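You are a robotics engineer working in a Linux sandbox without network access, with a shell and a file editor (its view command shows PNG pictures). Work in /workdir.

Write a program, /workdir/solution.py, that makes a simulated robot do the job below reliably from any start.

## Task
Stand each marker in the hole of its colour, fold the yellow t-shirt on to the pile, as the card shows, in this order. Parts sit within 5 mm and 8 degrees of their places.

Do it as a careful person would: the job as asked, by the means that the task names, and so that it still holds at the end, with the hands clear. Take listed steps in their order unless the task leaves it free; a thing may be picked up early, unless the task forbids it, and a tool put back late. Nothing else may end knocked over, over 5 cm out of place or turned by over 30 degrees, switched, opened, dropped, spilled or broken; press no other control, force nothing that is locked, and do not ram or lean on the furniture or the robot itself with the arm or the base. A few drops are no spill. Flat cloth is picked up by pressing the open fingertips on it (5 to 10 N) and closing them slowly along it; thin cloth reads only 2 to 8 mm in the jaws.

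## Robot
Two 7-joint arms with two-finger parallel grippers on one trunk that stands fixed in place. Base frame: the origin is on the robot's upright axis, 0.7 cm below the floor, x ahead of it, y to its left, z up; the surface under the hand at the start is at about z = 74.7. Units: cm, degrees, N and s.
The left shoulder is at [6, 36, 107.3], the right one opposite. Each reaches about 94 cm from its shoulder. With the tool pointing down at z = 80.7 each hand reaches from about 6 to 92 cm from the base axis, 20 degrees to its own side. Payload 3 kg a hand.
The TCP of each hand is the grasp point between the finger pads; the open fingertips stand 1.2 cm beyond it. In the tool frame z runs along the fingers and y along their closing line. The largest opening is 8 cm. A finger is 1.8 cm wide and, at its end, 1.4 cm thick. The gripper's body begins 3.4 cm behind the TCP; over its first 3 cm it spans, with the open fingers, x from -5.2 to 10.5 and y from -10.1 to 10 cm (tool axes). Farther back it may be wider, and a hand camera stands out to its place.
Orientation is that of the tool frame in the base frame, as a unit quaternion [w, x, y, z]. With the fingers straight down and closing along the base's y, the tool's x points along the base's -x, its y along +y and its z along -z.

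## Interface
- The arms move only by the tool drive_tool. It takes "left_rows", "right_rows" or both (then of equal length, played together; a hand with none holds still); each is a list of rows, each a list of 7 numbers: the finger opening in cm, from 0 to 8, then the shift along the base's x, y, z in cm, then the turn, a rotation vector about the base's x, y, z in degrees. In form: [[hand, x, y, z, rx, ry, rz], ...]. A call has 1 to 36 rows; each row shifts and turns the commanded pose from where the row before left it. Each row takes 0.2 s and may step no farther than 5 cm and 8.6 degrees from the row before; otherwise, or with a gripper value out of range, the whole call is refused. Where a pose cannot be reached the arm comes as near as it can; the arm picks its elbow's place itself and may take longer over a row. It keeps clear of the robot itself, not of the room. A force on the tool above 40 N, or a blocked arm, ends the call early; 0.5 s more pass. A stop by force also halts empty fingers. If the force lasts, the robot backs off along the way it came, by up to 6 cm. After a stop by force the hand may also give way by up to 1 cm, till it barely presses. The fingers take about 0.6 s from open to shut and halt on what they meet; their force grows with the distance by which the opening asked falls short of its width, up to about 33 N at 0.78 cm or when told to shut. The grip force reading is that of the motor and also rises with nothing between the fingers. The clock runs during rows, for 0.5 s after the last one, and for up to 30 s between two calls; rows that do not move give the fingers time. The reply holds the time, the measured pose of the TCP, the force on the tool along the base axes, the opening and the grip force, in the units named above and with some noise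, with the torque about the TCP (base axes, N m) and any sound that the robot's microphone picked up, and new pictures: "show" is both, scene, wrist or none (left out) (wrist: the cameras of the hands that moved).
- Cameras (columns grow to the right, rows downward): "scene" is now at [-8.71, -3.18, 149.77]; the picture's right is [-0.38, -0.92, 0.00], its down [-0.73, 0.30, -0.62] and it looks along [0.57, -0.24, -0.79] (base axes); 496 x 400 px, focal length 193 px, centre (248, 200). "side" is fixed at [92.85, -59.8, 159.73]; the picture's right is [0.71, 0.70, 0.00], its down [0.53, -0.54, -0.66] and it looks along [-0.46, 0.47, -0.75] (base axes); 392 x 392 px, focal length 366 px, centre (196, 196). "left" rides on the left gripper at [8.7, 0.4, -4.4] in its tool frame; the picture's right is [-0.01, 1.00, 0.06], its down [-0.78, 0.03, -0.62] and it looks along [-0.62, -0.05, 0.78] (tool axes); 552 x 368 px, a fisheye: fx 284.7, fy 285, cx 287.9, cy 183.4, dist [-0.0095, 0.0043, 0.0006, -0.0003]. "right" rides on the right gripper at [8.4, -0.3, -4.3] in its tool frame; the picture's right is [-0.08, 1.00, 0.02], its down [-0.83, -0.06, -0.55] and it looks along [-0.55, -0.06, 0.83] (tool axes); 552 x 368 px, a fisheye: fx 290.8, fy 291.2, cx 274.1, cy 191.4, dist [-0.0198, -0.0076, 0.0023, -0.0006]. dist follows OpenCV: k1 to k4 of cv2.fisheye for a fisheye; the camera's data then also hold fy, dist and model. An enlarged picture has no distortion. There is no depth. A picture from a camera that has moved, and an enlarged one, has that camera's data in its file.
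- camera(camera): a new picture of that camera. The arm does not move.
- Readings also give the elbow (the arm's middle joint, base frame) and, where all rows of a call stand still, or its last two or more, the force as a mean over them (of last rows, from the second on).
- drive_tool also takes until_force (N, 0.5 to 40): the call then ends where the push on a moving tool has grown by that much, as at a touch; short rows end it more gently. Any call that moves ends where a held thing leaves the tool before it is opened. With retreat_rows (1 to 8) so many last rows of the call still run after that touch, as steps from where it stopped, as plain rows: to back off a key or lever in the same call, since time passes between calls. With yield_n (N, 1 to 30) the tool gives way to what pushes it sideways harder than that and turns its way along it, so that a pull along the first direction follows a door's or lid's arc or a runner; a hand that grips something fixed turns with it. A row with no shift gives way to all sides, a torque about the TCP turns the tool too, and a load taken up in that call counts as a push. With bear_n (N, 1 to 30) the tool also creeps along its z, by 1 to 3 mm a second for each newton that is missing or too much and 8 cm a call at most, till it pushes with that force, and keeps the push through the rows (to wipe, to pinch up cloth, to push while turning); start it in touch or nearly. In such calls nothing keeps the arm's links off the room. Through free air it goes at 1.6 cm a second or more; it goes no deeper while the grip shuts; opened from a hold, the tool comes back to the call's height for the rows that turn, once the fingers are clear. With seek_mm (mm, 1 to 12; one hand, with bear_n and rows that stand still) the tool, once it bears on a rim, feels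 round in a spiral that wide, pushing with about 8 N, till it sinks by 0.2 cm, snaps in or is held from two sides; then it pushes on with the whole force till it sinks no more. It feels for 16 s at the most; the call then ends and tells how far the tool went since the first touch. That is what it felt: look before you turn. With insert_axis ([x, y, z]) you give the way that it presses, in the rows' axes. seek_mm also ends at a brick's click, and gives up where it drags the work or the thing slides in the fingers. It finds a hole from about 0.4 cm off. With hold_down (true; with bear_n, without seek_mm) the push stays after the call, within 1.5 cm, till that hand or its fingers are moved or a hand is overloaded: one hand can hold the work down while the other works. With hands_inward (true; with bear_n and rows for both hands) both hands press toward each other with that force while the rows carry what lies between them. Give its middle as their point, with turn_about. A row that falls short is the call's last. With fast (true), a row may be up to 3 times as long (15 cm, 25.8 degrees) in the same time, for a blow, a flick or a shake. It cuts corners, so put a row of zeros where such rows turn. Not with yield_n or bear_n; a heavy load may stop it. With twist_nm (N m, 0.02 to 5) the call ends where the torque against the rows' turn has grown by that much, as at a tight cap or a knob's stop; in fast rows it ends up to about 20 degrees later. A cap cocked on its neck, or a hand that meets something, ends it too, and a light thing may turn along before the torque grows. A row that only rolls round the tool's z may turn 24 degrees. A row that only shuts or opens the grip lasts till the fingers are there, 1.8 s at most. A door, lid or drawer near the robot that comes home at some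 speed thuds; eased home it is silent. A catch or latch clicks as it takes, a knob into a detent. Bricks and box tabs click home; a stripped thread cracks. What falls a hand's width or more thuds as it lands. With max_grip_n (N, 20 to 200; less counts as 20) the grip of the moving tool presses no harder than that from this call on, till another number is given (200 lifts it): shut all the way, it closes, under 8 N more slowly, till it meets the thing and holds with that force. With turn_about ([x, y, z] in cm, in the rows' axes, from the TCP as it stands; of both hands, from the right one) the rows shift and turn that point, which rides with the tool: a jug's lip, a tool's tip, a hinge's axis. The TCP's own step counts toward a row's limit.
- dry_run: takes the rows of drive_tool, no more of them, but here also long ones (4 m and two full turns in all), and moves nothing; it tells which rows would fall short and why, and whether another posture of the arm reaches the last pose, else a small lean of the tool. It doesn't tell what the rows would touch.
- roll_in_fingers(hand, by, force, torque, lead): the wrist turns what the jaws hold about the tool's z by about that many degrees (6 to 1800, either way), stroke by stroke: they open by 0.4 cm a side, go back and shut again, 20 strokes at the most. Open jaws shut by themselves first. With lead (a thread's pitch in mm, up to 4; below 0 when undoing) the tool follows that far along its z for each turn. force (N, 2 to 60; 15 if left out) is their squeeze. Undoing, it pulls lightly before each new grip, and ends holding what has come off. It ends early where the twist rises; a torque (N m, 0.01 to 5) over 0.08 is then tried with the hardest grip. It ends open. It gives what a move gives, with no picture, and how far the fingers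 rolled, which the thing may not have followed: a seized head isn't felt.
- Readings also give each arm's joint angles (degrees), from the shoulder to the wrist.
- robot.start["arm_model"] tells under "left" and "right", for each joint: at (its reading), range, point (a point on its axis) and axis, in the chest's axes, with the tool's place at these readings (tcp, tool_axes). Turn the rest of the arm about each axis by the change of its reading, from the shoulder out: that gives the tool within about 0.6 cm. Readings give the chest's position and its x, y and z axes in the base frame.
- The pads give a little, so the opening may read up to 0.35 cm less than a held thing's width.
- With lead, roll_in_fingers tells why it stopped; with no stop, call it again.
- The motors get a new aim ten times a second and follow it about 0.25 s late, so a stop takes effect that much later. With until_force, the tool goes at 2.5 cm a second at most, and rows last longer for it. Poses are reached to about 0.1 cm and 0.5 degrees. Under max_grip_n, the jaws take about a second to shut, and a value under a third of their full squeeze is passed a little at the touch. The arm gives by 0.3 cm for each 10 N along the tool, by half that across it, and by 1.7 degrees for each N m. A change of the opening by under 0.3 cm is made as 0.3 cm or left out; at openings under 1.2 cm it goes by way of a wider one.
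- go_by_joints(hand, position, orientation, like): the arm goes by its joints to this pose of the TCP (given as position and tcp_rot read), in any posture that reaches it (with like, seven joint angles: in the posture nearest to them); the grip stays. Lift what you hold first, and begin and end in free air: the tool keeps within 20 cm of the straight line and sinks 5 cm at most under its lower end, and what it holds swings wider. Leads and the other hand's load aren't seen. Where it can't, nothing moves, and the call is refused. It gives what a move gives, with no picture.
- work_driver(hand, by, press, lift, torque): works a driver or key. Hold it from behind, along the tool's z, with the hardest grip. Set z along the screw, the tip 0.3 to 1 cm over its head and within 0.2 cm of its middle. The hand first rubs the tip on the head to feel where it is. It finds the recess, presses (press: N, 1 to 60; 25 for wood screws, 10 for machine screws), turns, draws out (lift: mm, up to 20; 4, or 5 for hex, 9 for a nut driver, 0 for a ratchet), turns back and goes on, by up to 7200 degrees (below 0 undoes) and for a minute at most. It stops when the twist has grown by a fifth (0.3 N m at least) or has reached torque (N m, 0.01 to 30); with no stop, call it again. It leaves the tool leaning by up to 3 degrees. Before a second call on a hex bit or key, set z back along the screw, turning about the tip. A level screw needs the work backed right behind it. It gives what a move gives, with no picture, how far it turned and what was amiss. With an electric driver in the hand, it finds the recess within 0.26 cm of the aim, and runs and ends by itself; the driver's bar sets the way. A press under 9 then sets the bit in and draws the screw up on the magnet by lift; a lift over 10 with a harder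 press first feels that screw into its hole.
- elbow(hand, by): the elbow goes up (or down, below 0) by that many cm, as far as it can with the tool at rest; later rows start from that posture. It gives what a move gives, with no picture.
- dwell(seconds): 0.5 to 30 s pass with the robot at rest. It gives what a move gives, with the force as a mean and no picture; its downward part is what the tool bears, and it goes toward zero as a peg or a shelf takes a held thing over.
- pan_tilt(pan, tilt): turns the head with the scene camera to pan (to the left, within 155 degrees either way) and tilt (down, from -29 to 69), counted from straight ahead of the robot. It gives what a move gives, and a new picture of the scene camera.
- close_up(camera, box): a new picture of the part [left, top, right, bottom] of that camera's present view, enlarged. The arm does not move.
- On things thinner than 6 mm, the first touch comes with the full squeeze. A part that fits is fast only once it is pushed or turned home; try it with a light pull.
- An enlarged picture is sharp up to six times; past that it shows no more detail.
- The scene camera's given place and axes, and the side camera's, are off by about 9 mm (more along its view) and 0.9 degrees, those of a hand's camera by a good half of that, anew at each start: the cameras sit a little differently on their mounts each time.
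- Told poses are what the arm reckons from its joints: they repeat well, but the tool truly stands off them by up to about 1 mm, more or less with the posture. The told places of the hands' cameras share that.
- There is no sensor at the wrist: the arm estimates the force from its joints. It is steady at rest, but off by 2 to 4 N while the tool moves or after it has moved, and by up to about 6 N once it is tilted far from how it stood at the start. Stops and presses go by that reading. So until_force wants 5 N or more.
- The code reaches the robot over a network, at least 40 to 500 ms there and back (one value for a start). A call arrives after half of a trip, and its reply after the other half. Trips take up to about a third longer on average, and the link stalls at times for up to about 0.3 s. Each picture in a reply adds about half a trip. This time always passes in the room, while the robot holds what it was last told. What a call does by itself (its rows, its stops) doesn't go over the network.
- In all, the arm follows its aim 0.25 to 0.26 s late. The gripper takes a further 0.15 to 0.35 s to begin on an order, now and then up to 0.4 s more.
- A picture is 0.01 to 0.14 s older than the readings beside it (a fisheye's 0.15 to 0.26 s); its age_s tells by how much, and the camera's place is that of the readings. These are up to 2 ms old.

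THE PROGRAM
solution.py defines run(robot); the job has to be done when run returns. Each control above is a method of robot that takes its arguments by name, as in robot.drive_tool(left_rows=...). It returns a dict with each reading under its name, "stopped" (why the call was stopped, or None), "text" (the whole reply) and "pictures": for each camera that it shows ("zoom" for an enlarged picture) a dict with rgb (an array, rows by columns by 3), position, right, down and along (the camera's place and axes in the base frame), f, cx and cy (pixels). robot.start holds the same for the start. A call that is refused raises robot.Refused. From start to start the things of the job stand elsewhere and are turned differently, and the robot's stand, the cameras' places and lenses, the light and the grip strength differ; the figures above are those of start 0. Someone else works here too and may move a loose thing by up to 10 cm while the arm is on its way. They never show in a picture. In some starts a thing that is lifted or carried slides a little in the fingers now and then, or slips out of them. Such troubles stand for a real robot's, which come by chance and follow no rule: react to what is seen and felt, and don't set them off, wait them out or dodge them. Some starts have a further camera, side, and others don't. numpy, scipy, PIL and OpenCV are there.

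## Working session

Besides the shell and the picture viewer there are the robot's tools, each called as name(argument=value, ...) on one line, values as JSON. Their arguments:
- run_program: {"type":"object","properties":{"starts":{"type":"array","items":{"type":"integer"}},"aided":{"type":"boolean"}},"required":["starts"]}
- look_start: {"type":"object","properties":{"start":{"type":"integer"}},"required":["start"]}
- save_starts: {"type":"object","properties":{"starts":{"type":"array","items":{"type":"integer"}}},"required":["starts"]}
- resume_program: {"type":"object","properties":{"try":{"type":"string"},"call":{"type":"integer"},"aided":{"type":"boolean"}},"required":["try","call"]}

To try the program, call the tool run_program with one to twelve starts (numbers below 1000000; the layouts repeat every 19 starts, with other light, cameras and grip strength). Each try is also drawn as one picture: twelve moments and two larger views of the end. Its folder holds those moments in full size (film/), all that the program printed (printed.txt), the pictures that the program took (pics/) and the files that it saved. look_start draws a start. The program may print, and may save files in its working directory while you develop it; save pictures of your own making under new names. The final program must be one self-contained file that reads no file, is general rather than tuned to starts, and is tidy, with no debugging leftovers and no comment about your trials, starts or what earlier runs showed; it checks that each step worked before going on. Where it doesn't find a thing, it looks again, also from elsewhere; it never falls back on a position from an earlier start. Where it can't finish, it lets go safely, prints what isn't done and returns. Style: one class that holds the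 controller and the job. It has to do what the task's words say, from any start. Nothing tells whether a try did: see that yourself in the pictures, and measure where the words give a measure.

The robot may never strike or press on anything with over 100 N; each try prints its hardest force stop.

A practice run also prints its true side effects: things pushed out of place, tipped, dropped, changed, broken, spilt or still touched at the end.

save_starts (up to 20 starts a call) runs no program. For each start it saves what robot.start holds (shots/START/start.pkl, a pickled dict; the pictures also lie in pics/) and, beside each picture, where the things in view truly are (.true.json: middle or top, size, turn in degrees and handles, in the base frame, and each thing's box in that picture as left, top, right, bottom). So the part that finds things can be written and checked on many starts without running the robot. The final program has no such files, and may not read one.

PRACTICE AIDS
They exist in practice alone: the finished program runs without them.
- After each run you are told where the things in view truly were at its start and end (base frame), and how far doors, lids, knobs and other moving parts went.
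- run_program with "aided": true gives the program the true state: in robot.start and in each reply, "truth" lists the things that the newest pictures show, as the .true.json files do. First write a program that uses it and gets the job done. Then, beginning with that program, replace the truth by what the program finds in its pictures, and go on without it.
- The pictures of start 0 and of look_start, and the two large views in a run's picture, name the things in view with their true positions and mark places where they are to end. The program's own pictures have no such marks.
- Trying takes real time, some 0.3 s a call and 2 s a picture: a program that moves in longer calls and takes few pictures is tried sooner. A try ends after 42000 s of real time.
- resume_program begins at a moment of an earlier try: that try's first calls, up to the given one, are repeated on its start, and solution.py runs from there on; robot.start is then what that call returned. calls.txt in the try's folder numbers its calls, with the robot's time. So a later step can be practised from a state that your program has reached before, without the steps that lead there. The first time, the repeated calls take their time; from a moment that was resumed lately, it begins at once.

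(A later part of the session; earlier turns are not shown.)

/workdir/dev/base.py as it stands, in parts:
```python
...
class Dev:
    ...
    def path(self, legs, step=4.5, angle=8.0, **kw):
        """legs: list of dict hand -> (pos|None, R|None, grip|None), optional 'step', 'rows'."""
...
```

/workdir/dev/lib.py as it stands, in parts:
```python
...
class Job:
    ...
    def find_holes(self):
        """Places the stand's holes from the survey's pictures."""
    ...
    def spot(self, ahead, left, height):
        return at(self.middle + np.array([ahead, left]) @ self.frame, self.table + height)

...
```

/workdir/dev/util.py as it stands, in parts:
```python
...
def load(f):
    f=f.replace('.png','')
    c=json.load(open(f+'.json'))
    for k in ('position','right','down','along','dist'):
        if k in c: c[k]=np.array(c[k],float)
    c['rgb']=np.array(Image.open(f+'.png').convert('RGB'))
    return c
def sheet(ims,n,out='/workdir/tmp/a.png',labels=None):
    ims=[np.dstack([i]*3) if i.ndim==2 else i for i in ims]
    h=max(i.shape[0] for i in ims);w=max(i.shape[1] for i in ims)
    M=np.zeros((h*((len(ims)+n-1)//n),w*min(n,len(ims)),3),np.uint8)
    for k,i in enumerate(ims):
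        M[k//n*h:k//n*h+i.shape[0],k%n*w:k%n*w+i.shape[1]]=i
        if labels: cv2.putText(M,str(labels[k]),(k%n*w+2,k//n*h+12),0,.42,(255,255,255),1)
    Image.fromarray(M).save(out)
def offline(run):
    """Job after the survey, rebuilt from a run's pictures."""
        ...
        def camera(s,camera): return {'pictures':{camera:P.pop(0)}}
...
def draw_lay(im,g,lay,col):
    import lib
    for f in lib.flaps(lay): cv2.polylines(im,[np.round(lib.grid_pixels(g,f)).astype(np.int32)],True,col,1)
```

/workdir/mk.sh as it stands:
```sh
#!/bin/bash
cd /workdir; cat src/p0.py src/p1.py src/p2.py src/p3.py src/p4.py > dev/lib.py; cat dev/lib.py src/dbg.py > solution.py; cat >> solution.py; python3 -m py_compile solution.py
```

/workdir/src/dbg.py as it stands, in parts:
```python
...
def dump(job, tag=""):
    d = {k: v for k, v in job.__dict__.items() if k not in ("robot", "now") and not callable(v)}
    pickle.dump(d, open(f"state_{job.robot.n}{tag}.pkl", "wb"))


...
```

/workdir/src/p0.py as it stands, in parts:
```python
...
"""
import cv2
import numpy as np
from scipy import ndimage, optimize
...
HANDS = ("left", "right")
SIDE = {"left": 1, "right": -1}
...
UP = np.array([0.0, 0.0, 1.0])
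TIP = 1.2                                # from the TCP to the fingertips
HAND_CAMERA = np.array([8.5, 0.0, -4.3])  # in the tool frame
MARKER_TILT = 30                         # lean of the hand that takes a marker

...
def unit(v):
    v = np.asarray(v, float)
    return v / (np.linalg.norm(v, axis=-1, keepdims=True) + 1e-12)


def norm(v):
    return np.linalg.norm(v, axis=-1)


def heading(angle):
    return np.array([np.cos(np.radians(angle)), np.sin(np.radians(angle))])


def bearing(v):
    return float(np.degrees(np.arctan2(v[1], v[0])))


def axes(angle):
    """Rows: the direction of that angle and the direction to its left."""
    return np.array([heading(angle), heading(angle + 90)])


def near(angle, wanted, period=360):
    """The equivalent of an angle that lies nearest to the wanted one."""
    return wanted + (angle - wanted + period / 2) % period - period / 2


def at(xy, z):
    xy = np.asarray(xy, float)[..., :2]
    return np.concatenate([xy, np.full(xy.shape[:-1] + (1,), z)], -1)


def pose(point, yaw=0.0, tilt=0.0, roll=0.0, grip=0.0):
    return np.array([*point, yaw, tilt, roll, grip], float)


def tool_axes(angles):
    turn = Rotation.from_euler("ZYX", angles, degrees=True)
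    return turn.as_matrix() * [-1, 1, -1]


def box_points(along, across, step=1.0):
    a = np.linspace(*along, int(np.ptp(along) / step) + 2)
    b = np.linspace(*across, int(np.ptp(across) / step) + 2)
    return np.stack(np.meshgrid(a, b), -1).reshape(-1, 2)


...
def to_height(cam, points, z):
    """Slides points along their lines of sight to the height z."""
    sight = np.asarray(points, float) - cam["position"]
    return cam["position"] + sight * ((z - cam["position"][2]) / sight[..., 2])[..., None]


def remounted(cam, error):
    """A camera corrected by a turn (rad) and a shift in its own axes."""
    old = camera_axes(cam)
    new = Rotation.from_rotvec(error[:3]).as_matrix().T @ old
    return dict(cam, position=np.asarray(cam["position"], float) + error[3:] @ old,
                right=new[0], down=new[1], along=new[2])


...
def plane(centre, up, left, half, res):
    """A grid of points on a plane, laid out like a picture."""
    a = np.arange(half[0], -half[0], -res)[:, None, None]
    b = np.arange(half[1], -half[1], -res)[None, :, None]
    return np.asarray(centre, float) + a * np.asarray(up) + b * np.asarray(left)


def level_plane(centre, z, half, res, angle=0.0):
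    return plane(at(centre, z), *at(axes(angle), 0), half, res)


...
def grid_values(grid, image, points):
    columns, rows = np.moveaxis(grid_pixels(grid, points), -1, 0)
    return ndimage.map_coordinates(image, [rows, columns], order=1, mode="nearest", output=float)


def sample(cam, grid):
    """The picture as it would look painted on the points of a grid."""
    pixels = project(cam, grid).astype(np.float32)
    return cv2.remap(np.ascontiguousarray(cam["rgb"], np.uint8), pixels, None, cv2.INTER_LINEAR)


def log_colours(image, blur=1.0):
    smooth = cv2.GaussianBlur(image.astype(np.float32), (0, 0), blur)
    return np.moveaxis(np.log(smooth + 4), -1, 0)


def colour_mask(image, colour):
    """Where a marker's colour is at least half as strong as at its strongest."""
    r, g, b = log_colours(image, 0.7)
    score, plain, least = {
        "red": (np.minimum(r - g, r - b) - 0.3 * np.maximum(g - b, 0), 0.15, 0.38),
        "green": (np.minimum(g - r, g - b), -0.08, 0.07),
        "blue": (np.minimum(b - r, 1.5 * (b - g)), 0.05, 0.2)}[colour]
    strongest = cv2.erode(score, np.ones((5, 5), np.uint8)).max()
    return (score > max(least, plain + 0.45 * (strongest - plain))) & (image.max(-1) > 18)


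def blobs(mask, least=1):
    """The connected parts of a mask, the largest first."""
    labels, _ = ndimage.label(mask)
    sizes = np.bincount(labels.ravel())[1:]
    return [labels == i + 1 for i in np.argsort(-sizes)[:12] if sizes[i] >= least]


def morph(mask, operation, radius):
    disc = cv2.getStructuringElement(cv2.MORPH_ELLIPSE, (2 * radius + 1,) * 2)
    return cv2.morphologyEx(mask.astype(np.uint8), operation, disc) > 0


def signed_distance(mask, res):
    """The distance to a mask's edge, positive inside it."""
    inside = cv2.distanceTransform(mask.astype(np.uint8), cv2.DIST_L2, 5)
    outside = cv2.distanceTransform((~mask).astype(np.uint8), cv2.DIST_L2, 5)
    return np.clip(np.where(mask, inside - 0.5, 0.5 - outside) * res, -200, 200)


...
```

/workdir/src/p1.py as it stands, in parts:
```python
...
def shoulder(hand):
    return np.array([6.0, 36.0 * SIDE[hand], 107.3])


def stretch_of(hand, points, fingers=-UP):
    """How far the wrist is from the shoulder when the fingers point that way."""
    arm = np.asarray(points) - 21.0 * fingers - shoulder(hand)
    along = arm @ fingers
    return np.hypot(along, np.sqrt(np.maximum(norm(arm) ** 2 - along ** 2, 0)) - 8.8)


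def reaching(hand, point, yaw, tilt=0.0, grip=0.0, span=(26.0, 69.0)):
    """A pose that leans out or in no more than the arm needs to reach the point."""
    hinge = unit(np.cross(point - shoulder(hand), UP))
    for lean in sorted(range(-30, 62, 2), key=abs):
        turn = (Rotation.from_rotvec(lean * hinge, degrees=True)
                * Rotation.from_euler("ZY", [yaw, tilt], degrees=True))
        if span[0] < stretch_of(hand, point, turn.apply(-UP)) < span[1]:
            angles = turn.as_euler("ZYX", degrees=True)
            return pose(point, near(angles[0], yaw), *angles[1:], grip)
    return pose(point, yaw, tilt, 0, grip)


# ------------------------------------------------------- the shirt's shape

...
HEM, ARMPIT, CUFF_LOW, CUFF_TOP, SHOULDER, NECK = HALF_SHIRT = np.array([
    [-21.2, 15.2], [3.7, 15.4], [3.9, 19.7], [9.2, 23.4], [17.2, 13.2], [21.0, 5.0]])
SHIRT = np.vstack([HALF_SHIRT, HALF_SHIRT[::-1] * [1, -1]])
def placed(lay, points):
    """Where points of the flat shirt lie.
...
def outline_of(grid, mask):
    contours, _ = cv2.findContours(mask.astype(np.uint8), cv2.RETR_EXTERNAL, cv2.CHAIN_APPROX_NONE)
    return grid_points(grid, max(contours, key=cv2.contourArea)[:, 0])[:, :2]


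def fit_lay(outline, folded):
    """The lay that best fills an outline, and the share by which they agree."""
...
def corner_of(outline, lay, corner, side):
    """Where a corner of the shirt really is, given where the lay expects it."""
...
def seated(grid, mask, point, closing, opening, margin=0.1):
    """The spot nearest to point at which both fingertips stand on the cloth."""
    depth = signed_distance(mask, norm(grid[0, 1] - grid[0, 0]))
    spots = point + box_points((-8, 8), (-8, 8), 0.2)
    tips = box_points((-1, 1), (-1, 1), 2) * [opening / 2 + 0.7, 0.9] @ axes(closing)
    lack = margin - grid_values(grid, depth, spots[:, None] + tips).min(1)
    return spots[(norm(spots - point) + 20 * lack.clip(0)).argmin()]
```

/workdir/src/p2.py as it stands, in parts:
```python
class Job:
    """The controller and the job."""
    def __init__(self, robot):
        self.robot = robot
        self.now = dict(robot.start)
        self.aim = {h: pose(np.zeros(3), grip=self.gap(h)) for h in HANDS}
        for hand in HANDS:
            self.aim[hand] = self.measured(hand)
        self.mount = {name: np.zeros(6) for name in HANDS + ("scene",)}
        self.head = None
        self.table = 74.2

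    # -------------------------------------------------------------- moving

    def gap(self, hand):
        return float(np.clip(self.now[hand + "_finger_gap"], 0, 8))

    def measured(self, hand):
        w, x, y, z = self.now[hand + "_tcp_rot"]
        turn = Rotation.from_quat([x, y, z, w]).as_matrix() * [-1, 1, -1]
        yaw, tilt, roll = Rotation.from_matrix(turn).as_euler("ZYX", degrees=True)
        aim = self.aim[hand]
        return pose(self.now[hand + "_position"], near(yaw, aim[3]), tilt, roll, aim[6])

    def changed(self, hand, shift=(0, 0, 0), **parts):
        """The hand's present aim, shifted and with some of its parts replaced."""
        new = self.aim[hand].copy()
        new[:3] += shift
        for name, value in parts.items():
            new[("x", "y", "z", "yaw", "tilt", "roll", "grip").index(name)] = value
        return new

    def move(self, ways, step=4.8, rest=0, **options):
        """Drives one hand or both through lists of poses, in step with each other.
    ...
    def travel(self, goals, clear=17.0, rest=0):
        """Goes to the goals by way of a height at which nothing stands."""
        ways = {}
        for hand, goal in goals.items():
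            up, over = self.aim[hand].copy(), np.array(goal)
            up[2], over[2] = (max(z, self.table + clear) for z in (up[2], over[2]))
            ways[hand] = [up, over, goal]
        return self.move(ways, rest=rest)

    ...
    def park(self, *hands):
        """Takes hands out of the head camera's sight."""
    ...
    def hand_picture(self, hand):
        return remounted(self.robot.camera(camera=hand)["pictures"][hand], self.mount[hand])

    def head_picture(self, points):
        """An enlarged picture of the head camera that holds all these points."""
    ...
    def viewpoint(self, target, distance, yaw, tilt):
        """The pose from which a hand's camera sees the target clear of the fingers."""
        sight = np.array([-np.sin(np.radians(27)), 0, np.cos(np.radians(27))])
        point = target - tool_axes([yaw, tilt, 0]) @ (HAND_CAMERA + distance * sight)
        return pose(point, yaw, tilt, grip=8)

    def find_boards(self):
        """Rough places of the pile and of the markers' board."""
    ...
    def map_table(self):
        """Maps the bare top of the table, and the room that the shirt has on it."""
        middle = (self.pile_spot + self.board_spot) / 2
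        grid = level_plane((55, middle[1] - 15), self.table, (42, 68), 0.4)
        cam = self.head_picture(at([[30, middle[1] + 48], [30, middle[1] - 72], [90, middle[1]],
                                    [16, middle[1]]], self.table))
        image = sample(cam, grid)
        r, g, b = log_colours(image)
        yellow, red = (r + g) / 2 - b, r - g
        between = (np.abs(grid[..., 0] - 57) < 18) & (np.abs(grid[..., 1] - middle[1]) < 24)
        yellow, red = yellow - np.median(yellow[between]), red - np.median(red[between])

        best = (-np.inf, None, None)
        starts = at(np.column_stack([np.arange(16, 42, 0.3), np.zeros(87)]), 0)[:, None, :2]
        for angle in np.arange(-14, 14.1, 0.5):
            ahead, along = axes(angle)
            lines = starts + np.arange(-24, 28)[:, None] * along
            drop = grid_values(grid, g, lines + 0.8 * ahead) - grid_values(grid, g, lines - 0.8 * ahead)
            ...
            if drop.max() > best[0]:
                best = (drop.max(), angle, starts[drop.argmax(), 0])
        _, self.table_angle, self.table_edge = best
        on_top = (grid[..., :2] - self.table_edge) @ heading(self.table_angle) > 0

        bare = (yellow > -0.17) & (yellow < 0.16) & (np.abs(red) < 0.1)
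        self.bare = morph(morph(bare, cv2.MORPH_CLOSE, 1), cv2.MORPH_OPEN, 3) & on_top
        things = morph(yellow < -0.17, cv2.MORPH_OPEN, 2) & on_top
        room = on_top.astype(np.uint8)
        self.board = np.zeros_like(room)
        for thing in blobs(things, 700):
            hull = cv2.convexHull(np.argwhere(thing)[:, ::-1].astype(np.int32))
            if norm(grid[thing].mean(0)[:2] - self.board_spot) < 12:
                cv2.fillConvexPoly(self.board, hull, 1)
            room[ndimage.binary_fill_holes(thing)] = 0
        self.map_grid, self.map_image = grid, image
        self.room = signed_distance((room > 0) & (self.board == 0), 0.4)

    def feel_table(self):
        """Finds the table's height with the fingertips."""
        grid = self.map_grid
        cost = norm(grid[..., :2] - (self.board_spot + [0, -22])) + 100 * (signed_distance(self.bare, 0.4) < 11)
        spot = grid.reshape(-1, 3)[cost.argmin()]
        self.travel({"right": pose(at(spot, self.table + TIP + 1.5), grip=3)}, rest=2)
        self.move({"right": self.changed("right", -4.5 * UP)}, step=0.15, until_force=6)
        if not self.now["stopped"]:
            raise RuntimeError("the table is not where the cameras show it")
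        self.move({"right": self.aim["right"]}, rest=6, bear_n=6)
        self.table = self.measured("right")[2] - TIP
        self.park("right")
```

View /workdir/tmp/a.png

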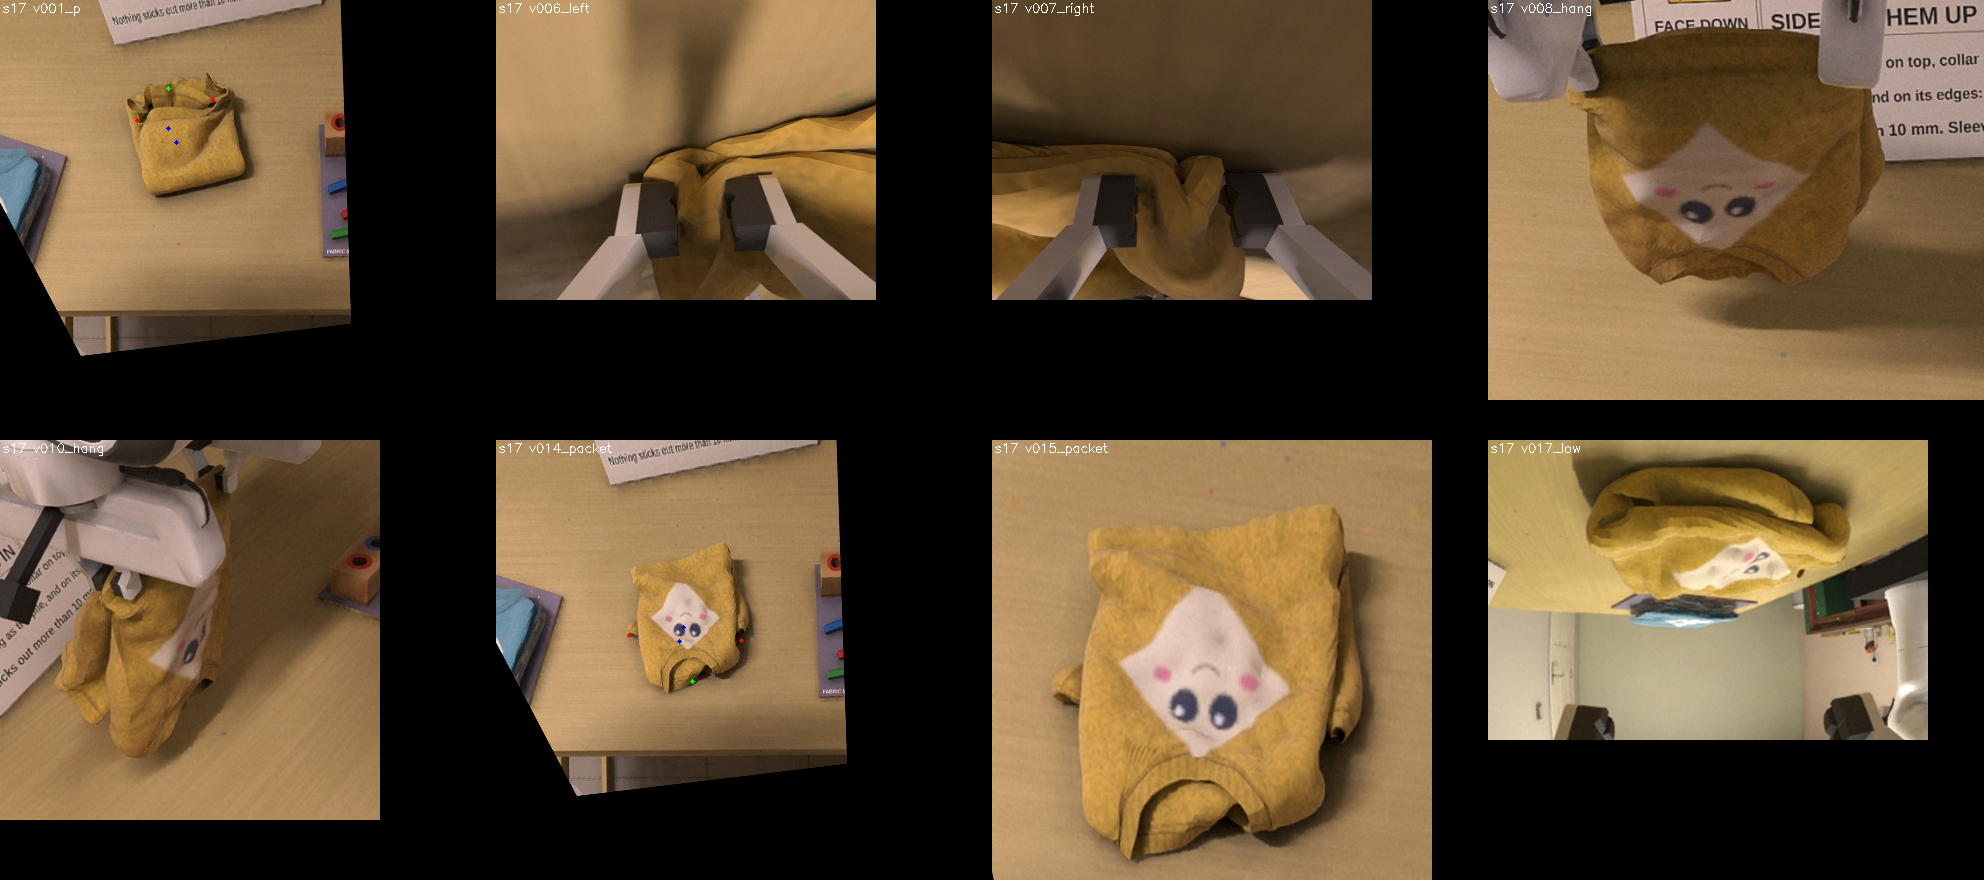

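```bash
cd /workdir && python3 - <<'E'
s=open('src/p0.py').read()
s=s.replace("import cv2\n","from types import SimpleNamespace\n\nimport cv2\n")
s=s.replace('''def colour_mask(image, colour):''','''def yellowness(image):
    r, g, b = log_colours(image)
    return (r + g) / 2 - b, r - g


def colour_mask(image, colour):''')
s=s.replace('''def signed_distance(mask, res):''','''def hull_of(mask):
    hull = cv2.convexHull(np.argwhere(mask)[:, ::-1].astype(np.int32))
    return cv2.fillConvexPoly(np.zeros(mask.shape, np.uint8), hull, 1) > 0


def signed_distance(mask, res):''')
s=s.replace('''def at(xy, z):''','''def excess(value, limit):
    return np.maximum(value - limit, 0)


def at(xy, z):''')
open('src/p0.py','w').write(s)

s=open('src/p1.py').read()
i=s.index('def reaching('); k=s.index("# ------------------------------------------------------- the shirt's shape")
s=s[:i]+'''def reaching(hand, goal):
    """The goal, leaning out or in no more than the arm needs to reach it."""
    hinge = unit(np.cross(goal[:3] - shoulder(hand), UP))
    for lean in sorted(range(-44, 62, 2), key=abs):
        turn = (Rotation.from_rotvec(lean * hinge, degrees=True)
                * Rotation.from_euler("ZYX", goal[3:6], degrees=True))
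        if 28 < stretch_of(hand, goal[:3], turn.apply(-UP)) < 69:
            yaw, tilt, roll = turn.as_euler("ZYX", degrees=True)
            return pose(goal[:3], near(yaw, goal[3]), tilt, roll, goal[6])
    return goal


def easy_yaw(hand, point):
    """The yaw at which the wrist is in the middle of its range."""
    return bearing(point[:2] - shoulder(hand)[:2]) - 45 * SIDE[hand]


def abreast(middle, facing, width):
    """Where two hands are that stand side by side."""
    return {h: middle[:2] + SIDE[h] * width / 2 * heading(facing + 90) for h in HANDS}


# Points on the underside of a hand, in the tool frame: fingers, body, cable and camera.
HAND_SHAPE = np.vstack([
    at(box_points((-0.9, 0.9), (-1.5, 1.5), 4), TIP), at(box_points((-3.3, 3.3), (-10.1, 10.1), 3), -3.4),
    at(box_points((-5.2, -5), (-7, 7), 3), -4), at(box_points((5, 10.5), (-2.5, 2.5), 3), -3.4)])


'''+s[k:]
open('src/p1.py','w').write(s)

s=open('src/p2.py').read()
s=s.replace('''            ways[hand] = [up, over, goal]
        return self.move(ways, rest=rest)''','''            ways[hand] = [up, over, goal + pose(min(3.2, over[2] - goal[2]) * UP), goal]
        return self.move(ways, step=(4.8, 4.8, 3.5, 0.8), rest=rest)''')
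s=s.replace('''        r, g, b = log_colours(image)
        yellow, red = (r + g) / 2 - b, r - g
        between''','''        g = log_colours(image)[1]
        yellow, red = yellowness(image)
        between''')
i=s.index('        room = on_top.astype(np.uint8)'); k=s.index('    def feel_table')
s=s[:i]+'''        self.board, self.tall, taken = (np.zeros_like(on_top) for _ in range(3))
        for thing in blobs(things, 700):
            centre = grid[thing].mean(0)[:2]
            if norm(centre - self.board_spot) < 12:
                self.board |= hull_of(thing)
            elif norm(centre - self.pile_spot) > 15 and centre[0] > 62:
                self.tall |= ndimage.binary_fill_holes(thing)
        self.map_grid, self.on_top = grid, on_top

'''.replace("self.board, self.tall, taken = (np.zeros_like(on_top) for _ in range(3))","self.board, self.tall = np.zeros_like(on_top), np.zeros_like(on_top)")+s[k:]
open('src/p2.py','w').write(s)
E
cat > src/p4.py <<'E'

    # ------------------------------------------- seeing the pile and the room

    def from_above(self, centre):
        """A picture that the left hand takes straight down on a spot."""
        self.travel({"left": reaching("left", self.viewpoint(at(centre, self.table + 4), 36, 0, 27))}, rest=3)
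        return self.hand_picture("left")

    def pile_in(self, cam, centre):
        """The pile's middle, the way its collar points and its size, or None."""
        grid = level_plane(centre, self.table + PILE_HEIGHT - 1, (26, 26), 0.12)
        r, g, b = log_colours(sample(cam, grid))
        blue = np.minimum(b - r, 2 * (g - r))
        parts = blobs(morph(blue > max(0.2, np.percentile(blue, 97) / 2), cv2.MORPH_OPEN, 3), 10000)
        if not parts:
            return None
        top = hull_of(parts[0])
        middle, size, angle = cv2.minAreaRect(outline_of(grid, top).astype(np.float32))
        face = hull_of(blobs(top & (r > np.median(r[top]) + 0.4))[0])
        eyes = morph(face, cv2.MORPH_ERODE, 5) & (r < np.median(r[face]) - 0.7)
        if not eyes.any() or not 15 < min(size) < max(size) < 27:
            return None
        collar = bearing(grid[eyes].mean(0) - grid[face].mean(0))
        angle = near(near(angle + 90 * (size[1] > size[0]), collar, 180), 0)
        return SimpleNamespace(middle=np.array(middle), angle=angle, length=max(size), width=min(size))

    def look_at_pile(self):
        for _ in range(3):
            self.pile = self.pile_in(self.from_above(self.pile_spot), self.pile_spot)
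            if self.pile is None:
                self.park()
                self.pile_spot = self.find_pile()
                continue
            centred = norm(self.pile.middle - self.pile_spot) < 5
            self.pile_spot = self.pile.middle
            if centred:
                return self.map_room()
        raise RuntimeError("the pile is not to be seen")

    def map_room(self):
        """Maps how high things stand on the table, and the room between them."""
        grid = self.map_grid[..., :2]
        along, across = np.moveaxis(np.abs((grid - self.pile.middle) @ axes(self.pile.angle).T), -1, 0)
        pile = (along < self.pile.length / 2) & (across < self.pile.width / 2)
        under_pile = (along < self.pile.length / 2 + 4.5) & (across < self.pile.width / 2 + 1.5)
        row = np.min([norm(grid - point[:2]) for point in np.linspace(*self.row(), 9)], 0)
        card = np.clip(3 * (signed_distance(self.tall, 0.4) + 1), 0, 27)
        self.heights = np.max([0.6 * (self.board | under_pile), (PILE_HEIGHT - 0.3) * pile,
                               5.2 * (row < 4.2), 14.5 * (row < 2.4), card], 0)
        self.room = signed_distance(self.on_top & (self.heights < 1), 0.4)
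        self.flat = signed_distance(self.on_top & (self.heights == 0), 0.4)
        between = (grid[..., 1] < self.pile_spot[1]) & (grid[..., 1] > self.board_spot[1]) & (grid[..., 0] < 60)
        self.middle = grid.reshape(-1, 2)[np.where(between, self.flat, 0).argmax()]

    def best_place(self, cloth, grasps, ways):
        """Where a piece of cloth lies clear of everything with its grasps in easy reach.

        Cloth and grasps are points in a frame whose origin and way are returned.
        """
        origins = self.middle + box_points((-30, 30), (-30, 30), 1.0)
        best = (np.inf, None, None)
        for way in ways:
            points = origins[:, None] + cloth @ axes(way)
            cost = (excess(2.5, grid_values(self.map_grid, self.room, points)) ** 2).sum(1) / 3
            cost += excess(2, grid_values(self.map_grid, self.flat, points)).sum(1) / 4
            cost += abs(way - np.mean(ways)) / 10 + norm(points.mean(1) - self.middle) / 10
            for hand, grasp in grasps:
                points = at(origins + grasp @ axes(way), self.table + TIP + 0.7)
                stretch = stretch_of(hand, points)
                shape = points[:, None] + HAND_SHAPE @ tool_axes([way - 90 * np.sign(grasp[1]), 0, 0]).T
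                sunk = self.table + grid_values(self.map_grid, self.heights, shape) - shape[..., 2]
                cost += (excess(stretch, 66) ** 2 + excess(30, stretch) ** 2) / 8 + excess(sunk.max(1), -0.7)
            if cost.min() < best[0]:
                best = (cost.min(), origins[cost.argmin()], way)
        return best[1:]

    # ---------------------------------------------------- seeing the shirt

    def shirt_in(self, cam, grid, tones):
        """What a picture shows of the shirt on a grid, given how yellow table and cloth are."""
        res = norm(grid[0, 1] - grid[0, 0])
        yellow, red = yellowness(sample(cam, grid))
        stand = np.min([norm(to_height(cam, grid, h[2] - 2) - h + 2 * UP) for h in self.holes.values()], 0)
        mask = (yellow > np.mean(tones)) & (red < 0.6 * yellow) & (stand > 5)
        parts = blobs(morph(morph(mask, cv2.MORPH_OPEN, 2), cv2.MORPH_CLOSE, 2), 60 / res ** 2)
        if not parts:
            return None
        white = morph(yellow < min(tones[0] - 0.08, 0.45 * tones[1]), cv2.MORPH_OPEN, 1)
        mask = ndimage.binary_fill_holes(parts[0])
        for patch in blobs(white & ~mask, 4 / res ** 2):
            if (patch & hull_of(mask)).sum() > 0.8 * patch.sum():
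                mask = ndimage.binary_fill_holes(mask | morph(patch, cv2.MORPH_DILATE, 2))
        picture = morph(mask & (yellow < 0.5 * tones[1]), cv2.MORPH_OPEN, 2)
        return SimpleNamespace(grid=grid, mask=mask, outline=outline_of(grid, mask), middle=grid[mask].mean(0)[:2],
                               area=mask.sum() * res ** 2, picture=picture, face_up=picture.sum() * res ** 2 > 15)

    def tones_in(self, cam, grid):
        """How yellow the table and the shirt look in a picture."""
        image = sample(cam, grid)
        yellow, shown = yellowness(image)[0], morph(image.max(-1) > 25, cv2.MORPH_ERODE, 3)
        wood = np.percentile(yellow[shown & (grid_values(self.map_grid, self.flat, grid) > 2)
                                    & (grid_values(self.map_grid, self.bare, grid) > 0.5)], 35)
        cloth = np.sort(yellow[shown])[-int(80 / norm(grid[0, 1] - grid[0, 0]) ** 2)]
        return wood, max(np.median(yellow[shown & (yellow >= (wood + cloth) / 2)]), wood + 0.2)

    def look_at_shirt(self, height=0.5):
        """The shirt on the table, with its edges taken to lie at that height."""
        for half in (34, 60):
            grid = level_plane(self.middle, self.table + height, (38, half + 4), 0.2)
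            frame = self.middle + np.array([[-32, 0], [-20, half], [-20, -half], [30, half], [30, -half]])
            cam = self.head_picture(at(frame, self.table))
            self.tones = self.tones or self.tones_in(cam, grid)
            seen = self.shirt_in(cam, grid, self.tones)
            if seen and (half == 60 or np.abs(seen.outline - self.middle)[:, 1].max() < half):
                return seen
        raise RuntimeError("the yellow t-shirt is not to be seen")

    def faces_robot(self):
        """Whether the shirt that hangs from both hands shows its picture."""
        left, right = (self.aim[h][:3] for h in HANDS)
        grid = plane((left + right) / 2 - 26 * UP, UP, unit(left - right), (17, 20), 0.2)
        seen = self.shirt_in(self.head_picture(grid[::20, ::20]), grid, self.tones)
        if seen is None:
            raise RuntimeError("the t-shirt does not hang from the hands")
        return seen.face_up

    # --------------------------------------------------- handling the cloth

    def cleared(self, goal):
        """The goal, raised till the hand touches nothing."""
        points = goal[:3] + HAND_SHAPE @ tool_axes(goal[3:6]).T
        sunk = self.table + 0.3 + grid_values(self.map_grid, self.heights, points) - points[:, 2]
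        return goal + pose(max(sunk.max(), 0) * UP)

    def grasp_pose(self, hand, point, yaws, opening, tilts=(0, -10, 10, -20, 20)):
        """How hard it is for a hand to pinch at a point, and its easiest pose there."""
        options = []
        for rank, yaw in enumerate(yaws):
            easy = easy_yaw(hand, point)
            for tilt in tilts:
                goal = self.cleared(pose(at(point, self.table + TIP), near(yaw, easy), tilt, 0, opening))
                stretch = stretch_of(hand, goal[:3], tool_axes(goal[3:6])[:, 2])
                cost = (rank + abs(tilt) / 8 + excess(abs(goal[3] - easy), 100) / 15 + excess(30, stretch)
                        + 2 * excess(stretch, 69) + 20 * excess(goal[2] - self.table, TIP + 1.3))
                options.append((cost, goal))
        return min(options, key=lambda option: option[0])

    def both_hands(self, points, facing, height, lead=0.0, grip=0.0):
        """Poses of both hands side by side, cameras outward, leaning apart if they are close.

        The fingers close along the facing direction and point that way by lead.
        """
        tilt = -1.4 * excess(23, norm(points["left"] - points["right"]))
        return {h: self.cleared(reaching(h, pose(at(points[h], self.table + height), facing - 90 * SIDE[h],
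                                                 tilt, lead * SIDE[h], grip))) for h in HANDS}

    def holds(self, hands):
        return all(0.08 < self.gap(h) < 2.5 for h in hands)

    def pinch(self, grasps, press=7):
        """Presses the open fingers on the cloth and shuts them; lets go unless all hold."""
        there = self.travel(grasps) or all(norm((g - self.aim[h])[:2]) < 1 and self.aim[h][2] - g[2] < 2.5
                                           for h, g in grasps.items())
        if there:
            ways = {h: [self.aim[h]] * 4 + [self.changed(h, grip=grip) for grip in (*np.linspace(g[6], 1.3, 5)[1:], 0)]
                    for h, g in grasps.items()}
            if not self.move(ways, bear_n=press):
                self.move({h: self.changed(h, grip=0) for h in grasps})
            if self.holds(grasps):
                return True
        self.let_go(grasps)
        return False

    def carry(self, way, step=3.5):
        """Takes the cloth through a list of poses of one hand or both."""
        arrived = self.move({h: [goals[h] for goals in way] for h in way[0]}, step=step)
        if not self.holds(way[0]):
            raise RuntimeError("the t-shirt slipped out of the fingers")
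        if not arrived and max(norm((g - self.aim[h])[:3]) for h, g in way[-1].items()) > 3:
            raise RuntimeError("the hands could not carry the t-shirt all the way")

    def let_go(self, hands, sweep=(0, 0)):
        """Opens the fingers, strokes the pinched cloth flat by a sweep and leaves."""
        self.move({h: [self.changed(h, grip=3.5), self.cleared(reaching(h, self.changed(h, at(sweep, 0.1), grip=3.5))),
                       reaching(h, self.changed(h, at(sweep, 9), grip=3.5)),
                       reaching(h, self.changed(h, at(sweep, 0), z=max(self.aim[h][2] + 9, self.table + 20), grip=3.5))]
                   for h in hands}, step=(4, 1.5, 3, 4.8))
        self.park()

    def put_down(self):
        """Sets down whatever the hands still hold, on the free part of the table."""
        hands = [h for h in HANDS if self.aim[h][6] == 0 and self.holds([h])]
        for hand in HANDS:
            if hand not in hands:
                self.park(hand)
        if hands:
            shift = at(self.middle - np.mean([self.aim[h][:2] for h in hands], 0), 0)
            high = max(self.aim[h][2] for h in hands)
            if high > self.table + 15:
                self.move({h: [reaching(h, self.changed(h, f * shift, z=z))
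                               for f, z in ((0, self.table + 50), (1, self.table + 50), (1, self.table + 10))]
                           for h in hands})
            self.let_go(hands)

    # ------------------------------------------------------------ spreading

    def tip_grasp(self, hand, seen, tip, opening):
        """A pinch across an end of the cloth that sticks out."""
        cloth = seen.grid[seen.mask][:, :2]
        outward = bearing(tip - cloth[norm(cloth - tip) < 9].mean(0))
        point = seated(seen.grid, seen.mask, tip - 1.5 * heading(outward), outward + 90, opening)
        return self.grasp_pose(hand, point, (outward + 180, outward), opening)

    def hang_up(self, height, widest):
        """Lifts what both hands hold, turns it across the robot's view and draws it taut."""
        left, right = (self.aim[h][:2] for h in HANDS)
        middle, width, facing = (left + right) / 2, norm(left - right), near(bearing(left - right) - 90, 0)
        start = self.both_hands(abreast(middle, facing, width), facing, 2)
        way = []
        for part in np.linspace(0.1, 1, 10):
            risen, turn = min(1.0, 1.7 * part), facing * min(1.0, 1.7 * (1 - part))
            goals = self.both_hands(abreast(middle + risen * (self.middle - middle), turn, width), turn, height * risen)
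            way.append({h: g + (1 - risen) * (self.aim[h] - start[h]) for h, g in goals.items()})
        self.carry(way, step=4.8)
        if widest > width + 0.5:
            self.move(self.both_hands(abreast(self.middle, 0, widest), 0, height), step=0.5, until_force=6)

    def lay_out(self, end, trail, length, facing):
        """Lowers the hanging cloth so that it trails from the hands in the direction trail."""
        left, right = (self.aim[h][:3] for h in HANDS)
        middle, width = (left + right)[:2] / 2, norm(left - right) - 0.6
        first = end + (length + 3) * heading(trail)
        way = [self.both_hands(abreast(middle, turn, width), turn, left[2] - self.table)
               for turn in np.linspace(0, facing, 1 + int(abs(facing) / 20))]
        way.append(self.both_hands(abreast(first, facing, width), facing, length + 7))
        for along, height in ((length + 2, length + 2.5), *np.linspace((length - 5, length - 3), (4, 7), 7), (0, 3)):
            way.append(self.both_hands(abreast(end + along * heading(trail), facing, width), facing, height))
        self.carry(way, step=3.7)
        self.let_go(HANDS)

    def spread_ends(self):
        """Draws the two held ends apart and lays the cloth between them on the table."""
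        cloth = np.array([[0, 25], [0, 0], [0, -25], [15, 21], [15, -21], [30, 16], [30, -16]])
        grasps = [(h, np.array(p) * [1, SIDE[h]]) for h in HANDS for p in ((0, 21), (28, 13))]
        end, trail = self.best_place(cloth, grasps, range(-25, 26, 5))
        self.hang_up(38, 54)
        self.lay_out(end, trail, 31, trail)

    def spread_by_far_ends(self, seen):
        """Hangs the shirt from an end; its lowest point is then a sleeve or a corner of the hem."""
        tips = seen.outline[cv2.convexHull(seen.outline.astype(np.float32), returnPoints=False)[:, 0]]
        behind = excess(unit(tips - seen.middle) @ unit(seen.middle - self.head["position"][:2]), 0.2)
        if self.dropped_at is None:
            score = norm(tips - seen.middle) - 12 * behind * (seen.area < 650)
        else:
            score = norm(tips - self.dropped_at)
        score += self.chance.normal(0, 0.3 + self.misses, len(tips))
        options = [(*self.tip_grasp(hand, seen, tips[i], 3.6 + min(self.misses, 3)), score[i], hand)
                   for i in np.argsort(-score)[:8] for hand in HANDS]
        _, grasp, _, hand = min(options, key=lambda option: option[0] - option[2])
        self.dropped_at = None
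        if not self.pinch({hand: grasp}):
            return False
        other, yaw, across = HANDS[hand == "left"], -90 * SIDE[hand], heading(105 * SIDE[hand])

        def held(along, height):
            return {hand: self.cleared(reaching(hand, pose(at(self.middle - [3, 0] + along * across, self.table + height), yaw)))}

        self.carry([{hand: reaching(hand, pose(at(seen.middle, self.table + 25), grasp[3]))},
                    held(-8, 56), held(-13, 54), held(-12, 48), held(19, 20)], step=4.5)
        for opening in (3.6, 5):
            seen = self.look_at_shirt()
            tip = seen.outline[(seen.outline @ across).argmin()]
            if (self.aim[hand][:2] - tip) @ across < 25:
                break
            grasp = self.tip_grasp(other, seen, tip, opening)[1]
            if self.pinch({other: grasp}):
                self.spread_ends()
                return True
        self.carry([held(21, 5)])
        self.dropped_at = self.aim[hand][:2].copy()
        self.let_go([hand])
        return True

    def spread_by_sleeves(self, seen, cuffs):
        cuffs = sorted(cuffs, key=lambda cuff: -cuff[1])
        grasps = {h: self.tip_grasp(h, seen, cuff, 3.4 + min(self.misses, 2))[1] for h, cuff in zip(HANDS, cuffs)}
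        if not self.pinch(grasps):
            return False
        self.spread_ends()
        return True

    def hem_grasps(self, seen, corners, opening, margin):
        """Pinches of both hands at the two corners of an edge."""
        facing = near(bearing(corners["left"] - corners["right"]) - 90, 0)
        points = {h: seated(seen.grid, seen.mask, corners[h], facing, opening, margin) for h in HANDS}
        tilt = -1.4 * excess(23, norm(points["left"] - points["right"]))
        if abs(facing) > 60:
            tilts = {h: (-18,) if SIDE[h] * facing > 0 else (0, 10, 20) for h in HANDS}
        else:
            tilts = dict.fromkeys(HANDS, (tilt, min(tilt, -10), min(tilt, -20)))
        return {h: self.grasp_pose(h, points[h], [facing - 90 * SIDE[h]], opening, tilts[h])[1] for h in HANDS}

    def spread_by_hem(self, seen, corners):
        """Lays the shirt face down with its collar toward the robot.

        If it hangs the wrong way round for that, it is laid sideways, so that the hands can change corners.
        """
        if not self.pinch(self.hem_grasps(seen, corners, 2.6 + 0.5 * min(self.misses, 3), 0.2 + 0.2 * min(self.misses, 3))):
            return False
        self.hang_up(46, 28.5)
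        cloth = np.vstack([SHIRT, (SHIRT + np.roll(SHIRT, 1, 0)) / 2]) + [19.2, 0]
        if self.faces_robot():
            side = 1 if self.middle[1] > 0 else -1
            grasps = [(h, np.array([0, across])) for h in HANDS for across in (-13.5, 13.5)]
            end, trail = self.best_place(cloth, grasps, side * np.arange(75, 96, 5))
            self.lay_out(end, trail, 40, trail)
        else:
            grasps = [(h, np.array(p) * [1, -SIDE[h]]) for h in HANDS for p in ((0, 13.5), (1, 10), (24, 19), (38, 7))]
            end, trail = self.best_place(cloth, grasps, range(156, 205, 4))
            self.lay_out(end, trail, 40, trail - 180)
        return True

    def spread_shirt(self):
        """Unfolds the shirt step by step till it lies flat and face down; returns how it lies."""
        done = []
        for _ in range(16):
            seen = self.look_at_shirt()
            lay, share = fit_lay(seen.outline, folded=False)
            flat = share > 0.88
            if flat and not seen.face_up and abs(near(lay[2], 180) - 180) < 35 and is_smooth(seen, lay, done.count("hem")):
                return seen, lay
            if not flat:
                lay, share = fit_lay(seen.outline, folded=True)
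            hem, cuffs = (corners_in_sight(seen.outline, lay, corner) for corner in (HEM, CUFF_TOP))
            if hem and share > 0.84 and done[-4:] != ["hem"] * 4:
                swap = not seen.face_up if flat else hem[0][1] < hem[1][1]
                left, right = hem[::-1] if swap else hem
                if abs(near(bearing(left - right) - 90, 0)) > 115:
                    left, right = right, left
                step, held = "hem", self.spread_by_hem(seen, {"left": left, "right": right})
            elif cuffs and share > 0.8 and abs(unit(cuffs[0] - cuffs[1])[1]) > 0.4 and done[-2:] != ["sleeves"] * 2:
                step, held = "sleeves", self.spread_by_sleeves(seen, cuffs)
            else:
                step, held = "ends", self.spread_by_far_ends(seen)
            done.append(step)
            self.misses = 0 if held else self.misses + 1
        raise RuntimeError("the t-shirt could not be spread out")
E
cat >> src/p1.py <<'E'


def corners_in_sight(outline, lay, corner):
    """A corner and its twin, if both lie on the outline and well apart."""
    found = [corner_of(outline, lay, corner, side) for side in (1, -1)]
    expected = placed(lay, corner * np.array([[1, 1], [1, -1]]))
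    close = all(norm(outline - e).min() < 3 and norm(f - e) < 6.5 for f, e in zip(found, expected))
    return found if close and norm(found[0] - found[1]) > 1.55 * corner[1] else None


def is_smooth(seen, lay, tries):
    """Whether the spread shirt has no corner turned in; less is asked after many tries."""
    edge = np.linspace(SHIRT, np.roll(SHIRT, 1, 0), 5).reshape(-1, 2)
    off = np.abs(grid_values(seen.grid, signed_distance(seen.mask, 0.2), placed(lay, edge)))
    sleeve = (np.abs(edge[:, 1]) > 14) & (edge[:, 0] > 0)
    return np.all(off < np.where(sleeve, 3.2, 1.8) + 0.3 * excess(tries, 2))
E
python3 - <<'E'
s=open('/workdir/src/p0.py').read()
s=s.replace("MARKER_TILT = 30 ","PILE_HEIGHT = 4.6                        # with its board\nMARKER_TILT = 30 ")
s=s.replace("ndimage.map_coordinates(image, [rows","ndimage.map_coordinates(np.asarray(image, float), [rows").replace(', mode="nearest", output=float)',', mode="nearest")')
open('/workdir/src/p0.py','w').write(s)
s=open('/workdir/src/p2.py').read()
s=s.replace("        self.table = 74.2\n","""        self.table = 74.2
        self.tones = self.dropped_at = None
        self.misses = 0
        self.chance = np.random.default_rng(0)
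""")
open('/workdir/src/p2.py','w').write(s)
s=open('/workdir/src/p4.py').read()
s=s.replace('''                   for h in hands}, step=(4, 1.5, 3, 4.8))
        self.park()''','''                   for h in hands}, step=(4, 1.5, 3, 4.8))
        self.park(*hands)''').replace("self.pile_spot = self.find_pile()","self.pile_spot = self.find_boards()[0]")
open('/workdir/src/p4.py','w').write(s)
E
echo | ./mk.sh; cd dev; cat > t5.py <<'E'
from util import *; from lib import *; import time,pickle
np.set_printoptions(precision=1,suppress=True)
ims=[];L=[]
runs=sorted(glob.glob('../runs/005*'))+['../runs/009_start0','../runs/009_start6','../runs/009_start13']
for r in runs:
    f='../tmp/job_'+r.split('/')[-1]+'.pkl'
    if os.path.exists(f): j=Job.__new__(Job); j.__dict__.update(pickle.load(open(f,'rb')))
    else:
        j=offline(r); j.find_holes(); pickle.dump({k:v for k,v in j.__dict__.items() if k!='robot' and not callable(v)},open(f,'wb'))
    j.pile=j.pile_in(j.views['left'][0],j.pile_spot); print(r[-8:],j.pile and (j.pile.middle,np.array([j.pile.angle,j.pile.length,j.pile.width])),end=' ')
    if j.pile is None: continue
    j.pile_spot=j.pile.middle; j.map_room()
    g=j.map_grid; cam=remounted(j.head,j.mount['scene']); im=sample(cam,g); im[...,0]=np.maximum(im[...,0],np.clip(j.heights*40,0,255))
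    cloth = np.vstack([SHIRT, (SHIRT + np.roll(SHIRT, 1, 0)) / 2]) + [19.2, 0]
    side = 1 if j.middle[1] > 0 else -1; t0=time.time()
    for grasps,ways,col in (([(h, np.array([0, a])) for h in HANDS for a in (-13.5, 13.5)],side*np.arange(75,96,5),(0,255,0)),([(h, np.array(p) * [1, -SIDE[h]]) for h in HANDS for p in ((0, 13.5), (1, 10), (24, 19), (38, 7))],range(156,205,4),(0,0,255))):
        e,t=j.best_place(cloth,grasps,ways); draw_lay(im,g,np.array([*(e+19.2*heading(t)),t,1,0,99]),col)
        print(e,t,np.array([stretch_of(h,at(e+p@axes(t),76)) for h,p in grasps]).round().astype(int),end=' ')
    print(np.array(j.tones_in(cam,level_plane(j.middle,j.table,(38,38),.2)))*10)
    ims.append(im); L.append(r[-7:])
sheet(ims,5,labels=L)
E
python3 t5.py
```

```text
Traceback (most recent call last):
  File "/workdir/dev/t5.py", line 9, in <module>
    j=offline(r); j.find_holes(); pickle.dump({k:v for k,v in j.__dict__.items() if k!='robot' and not callable(v)},open(f,'wb'))
  File "/workdir/dev/util.py", line 31, in offline
    keep=P[2]
         ~^^^
IndexError: list index out of range
```

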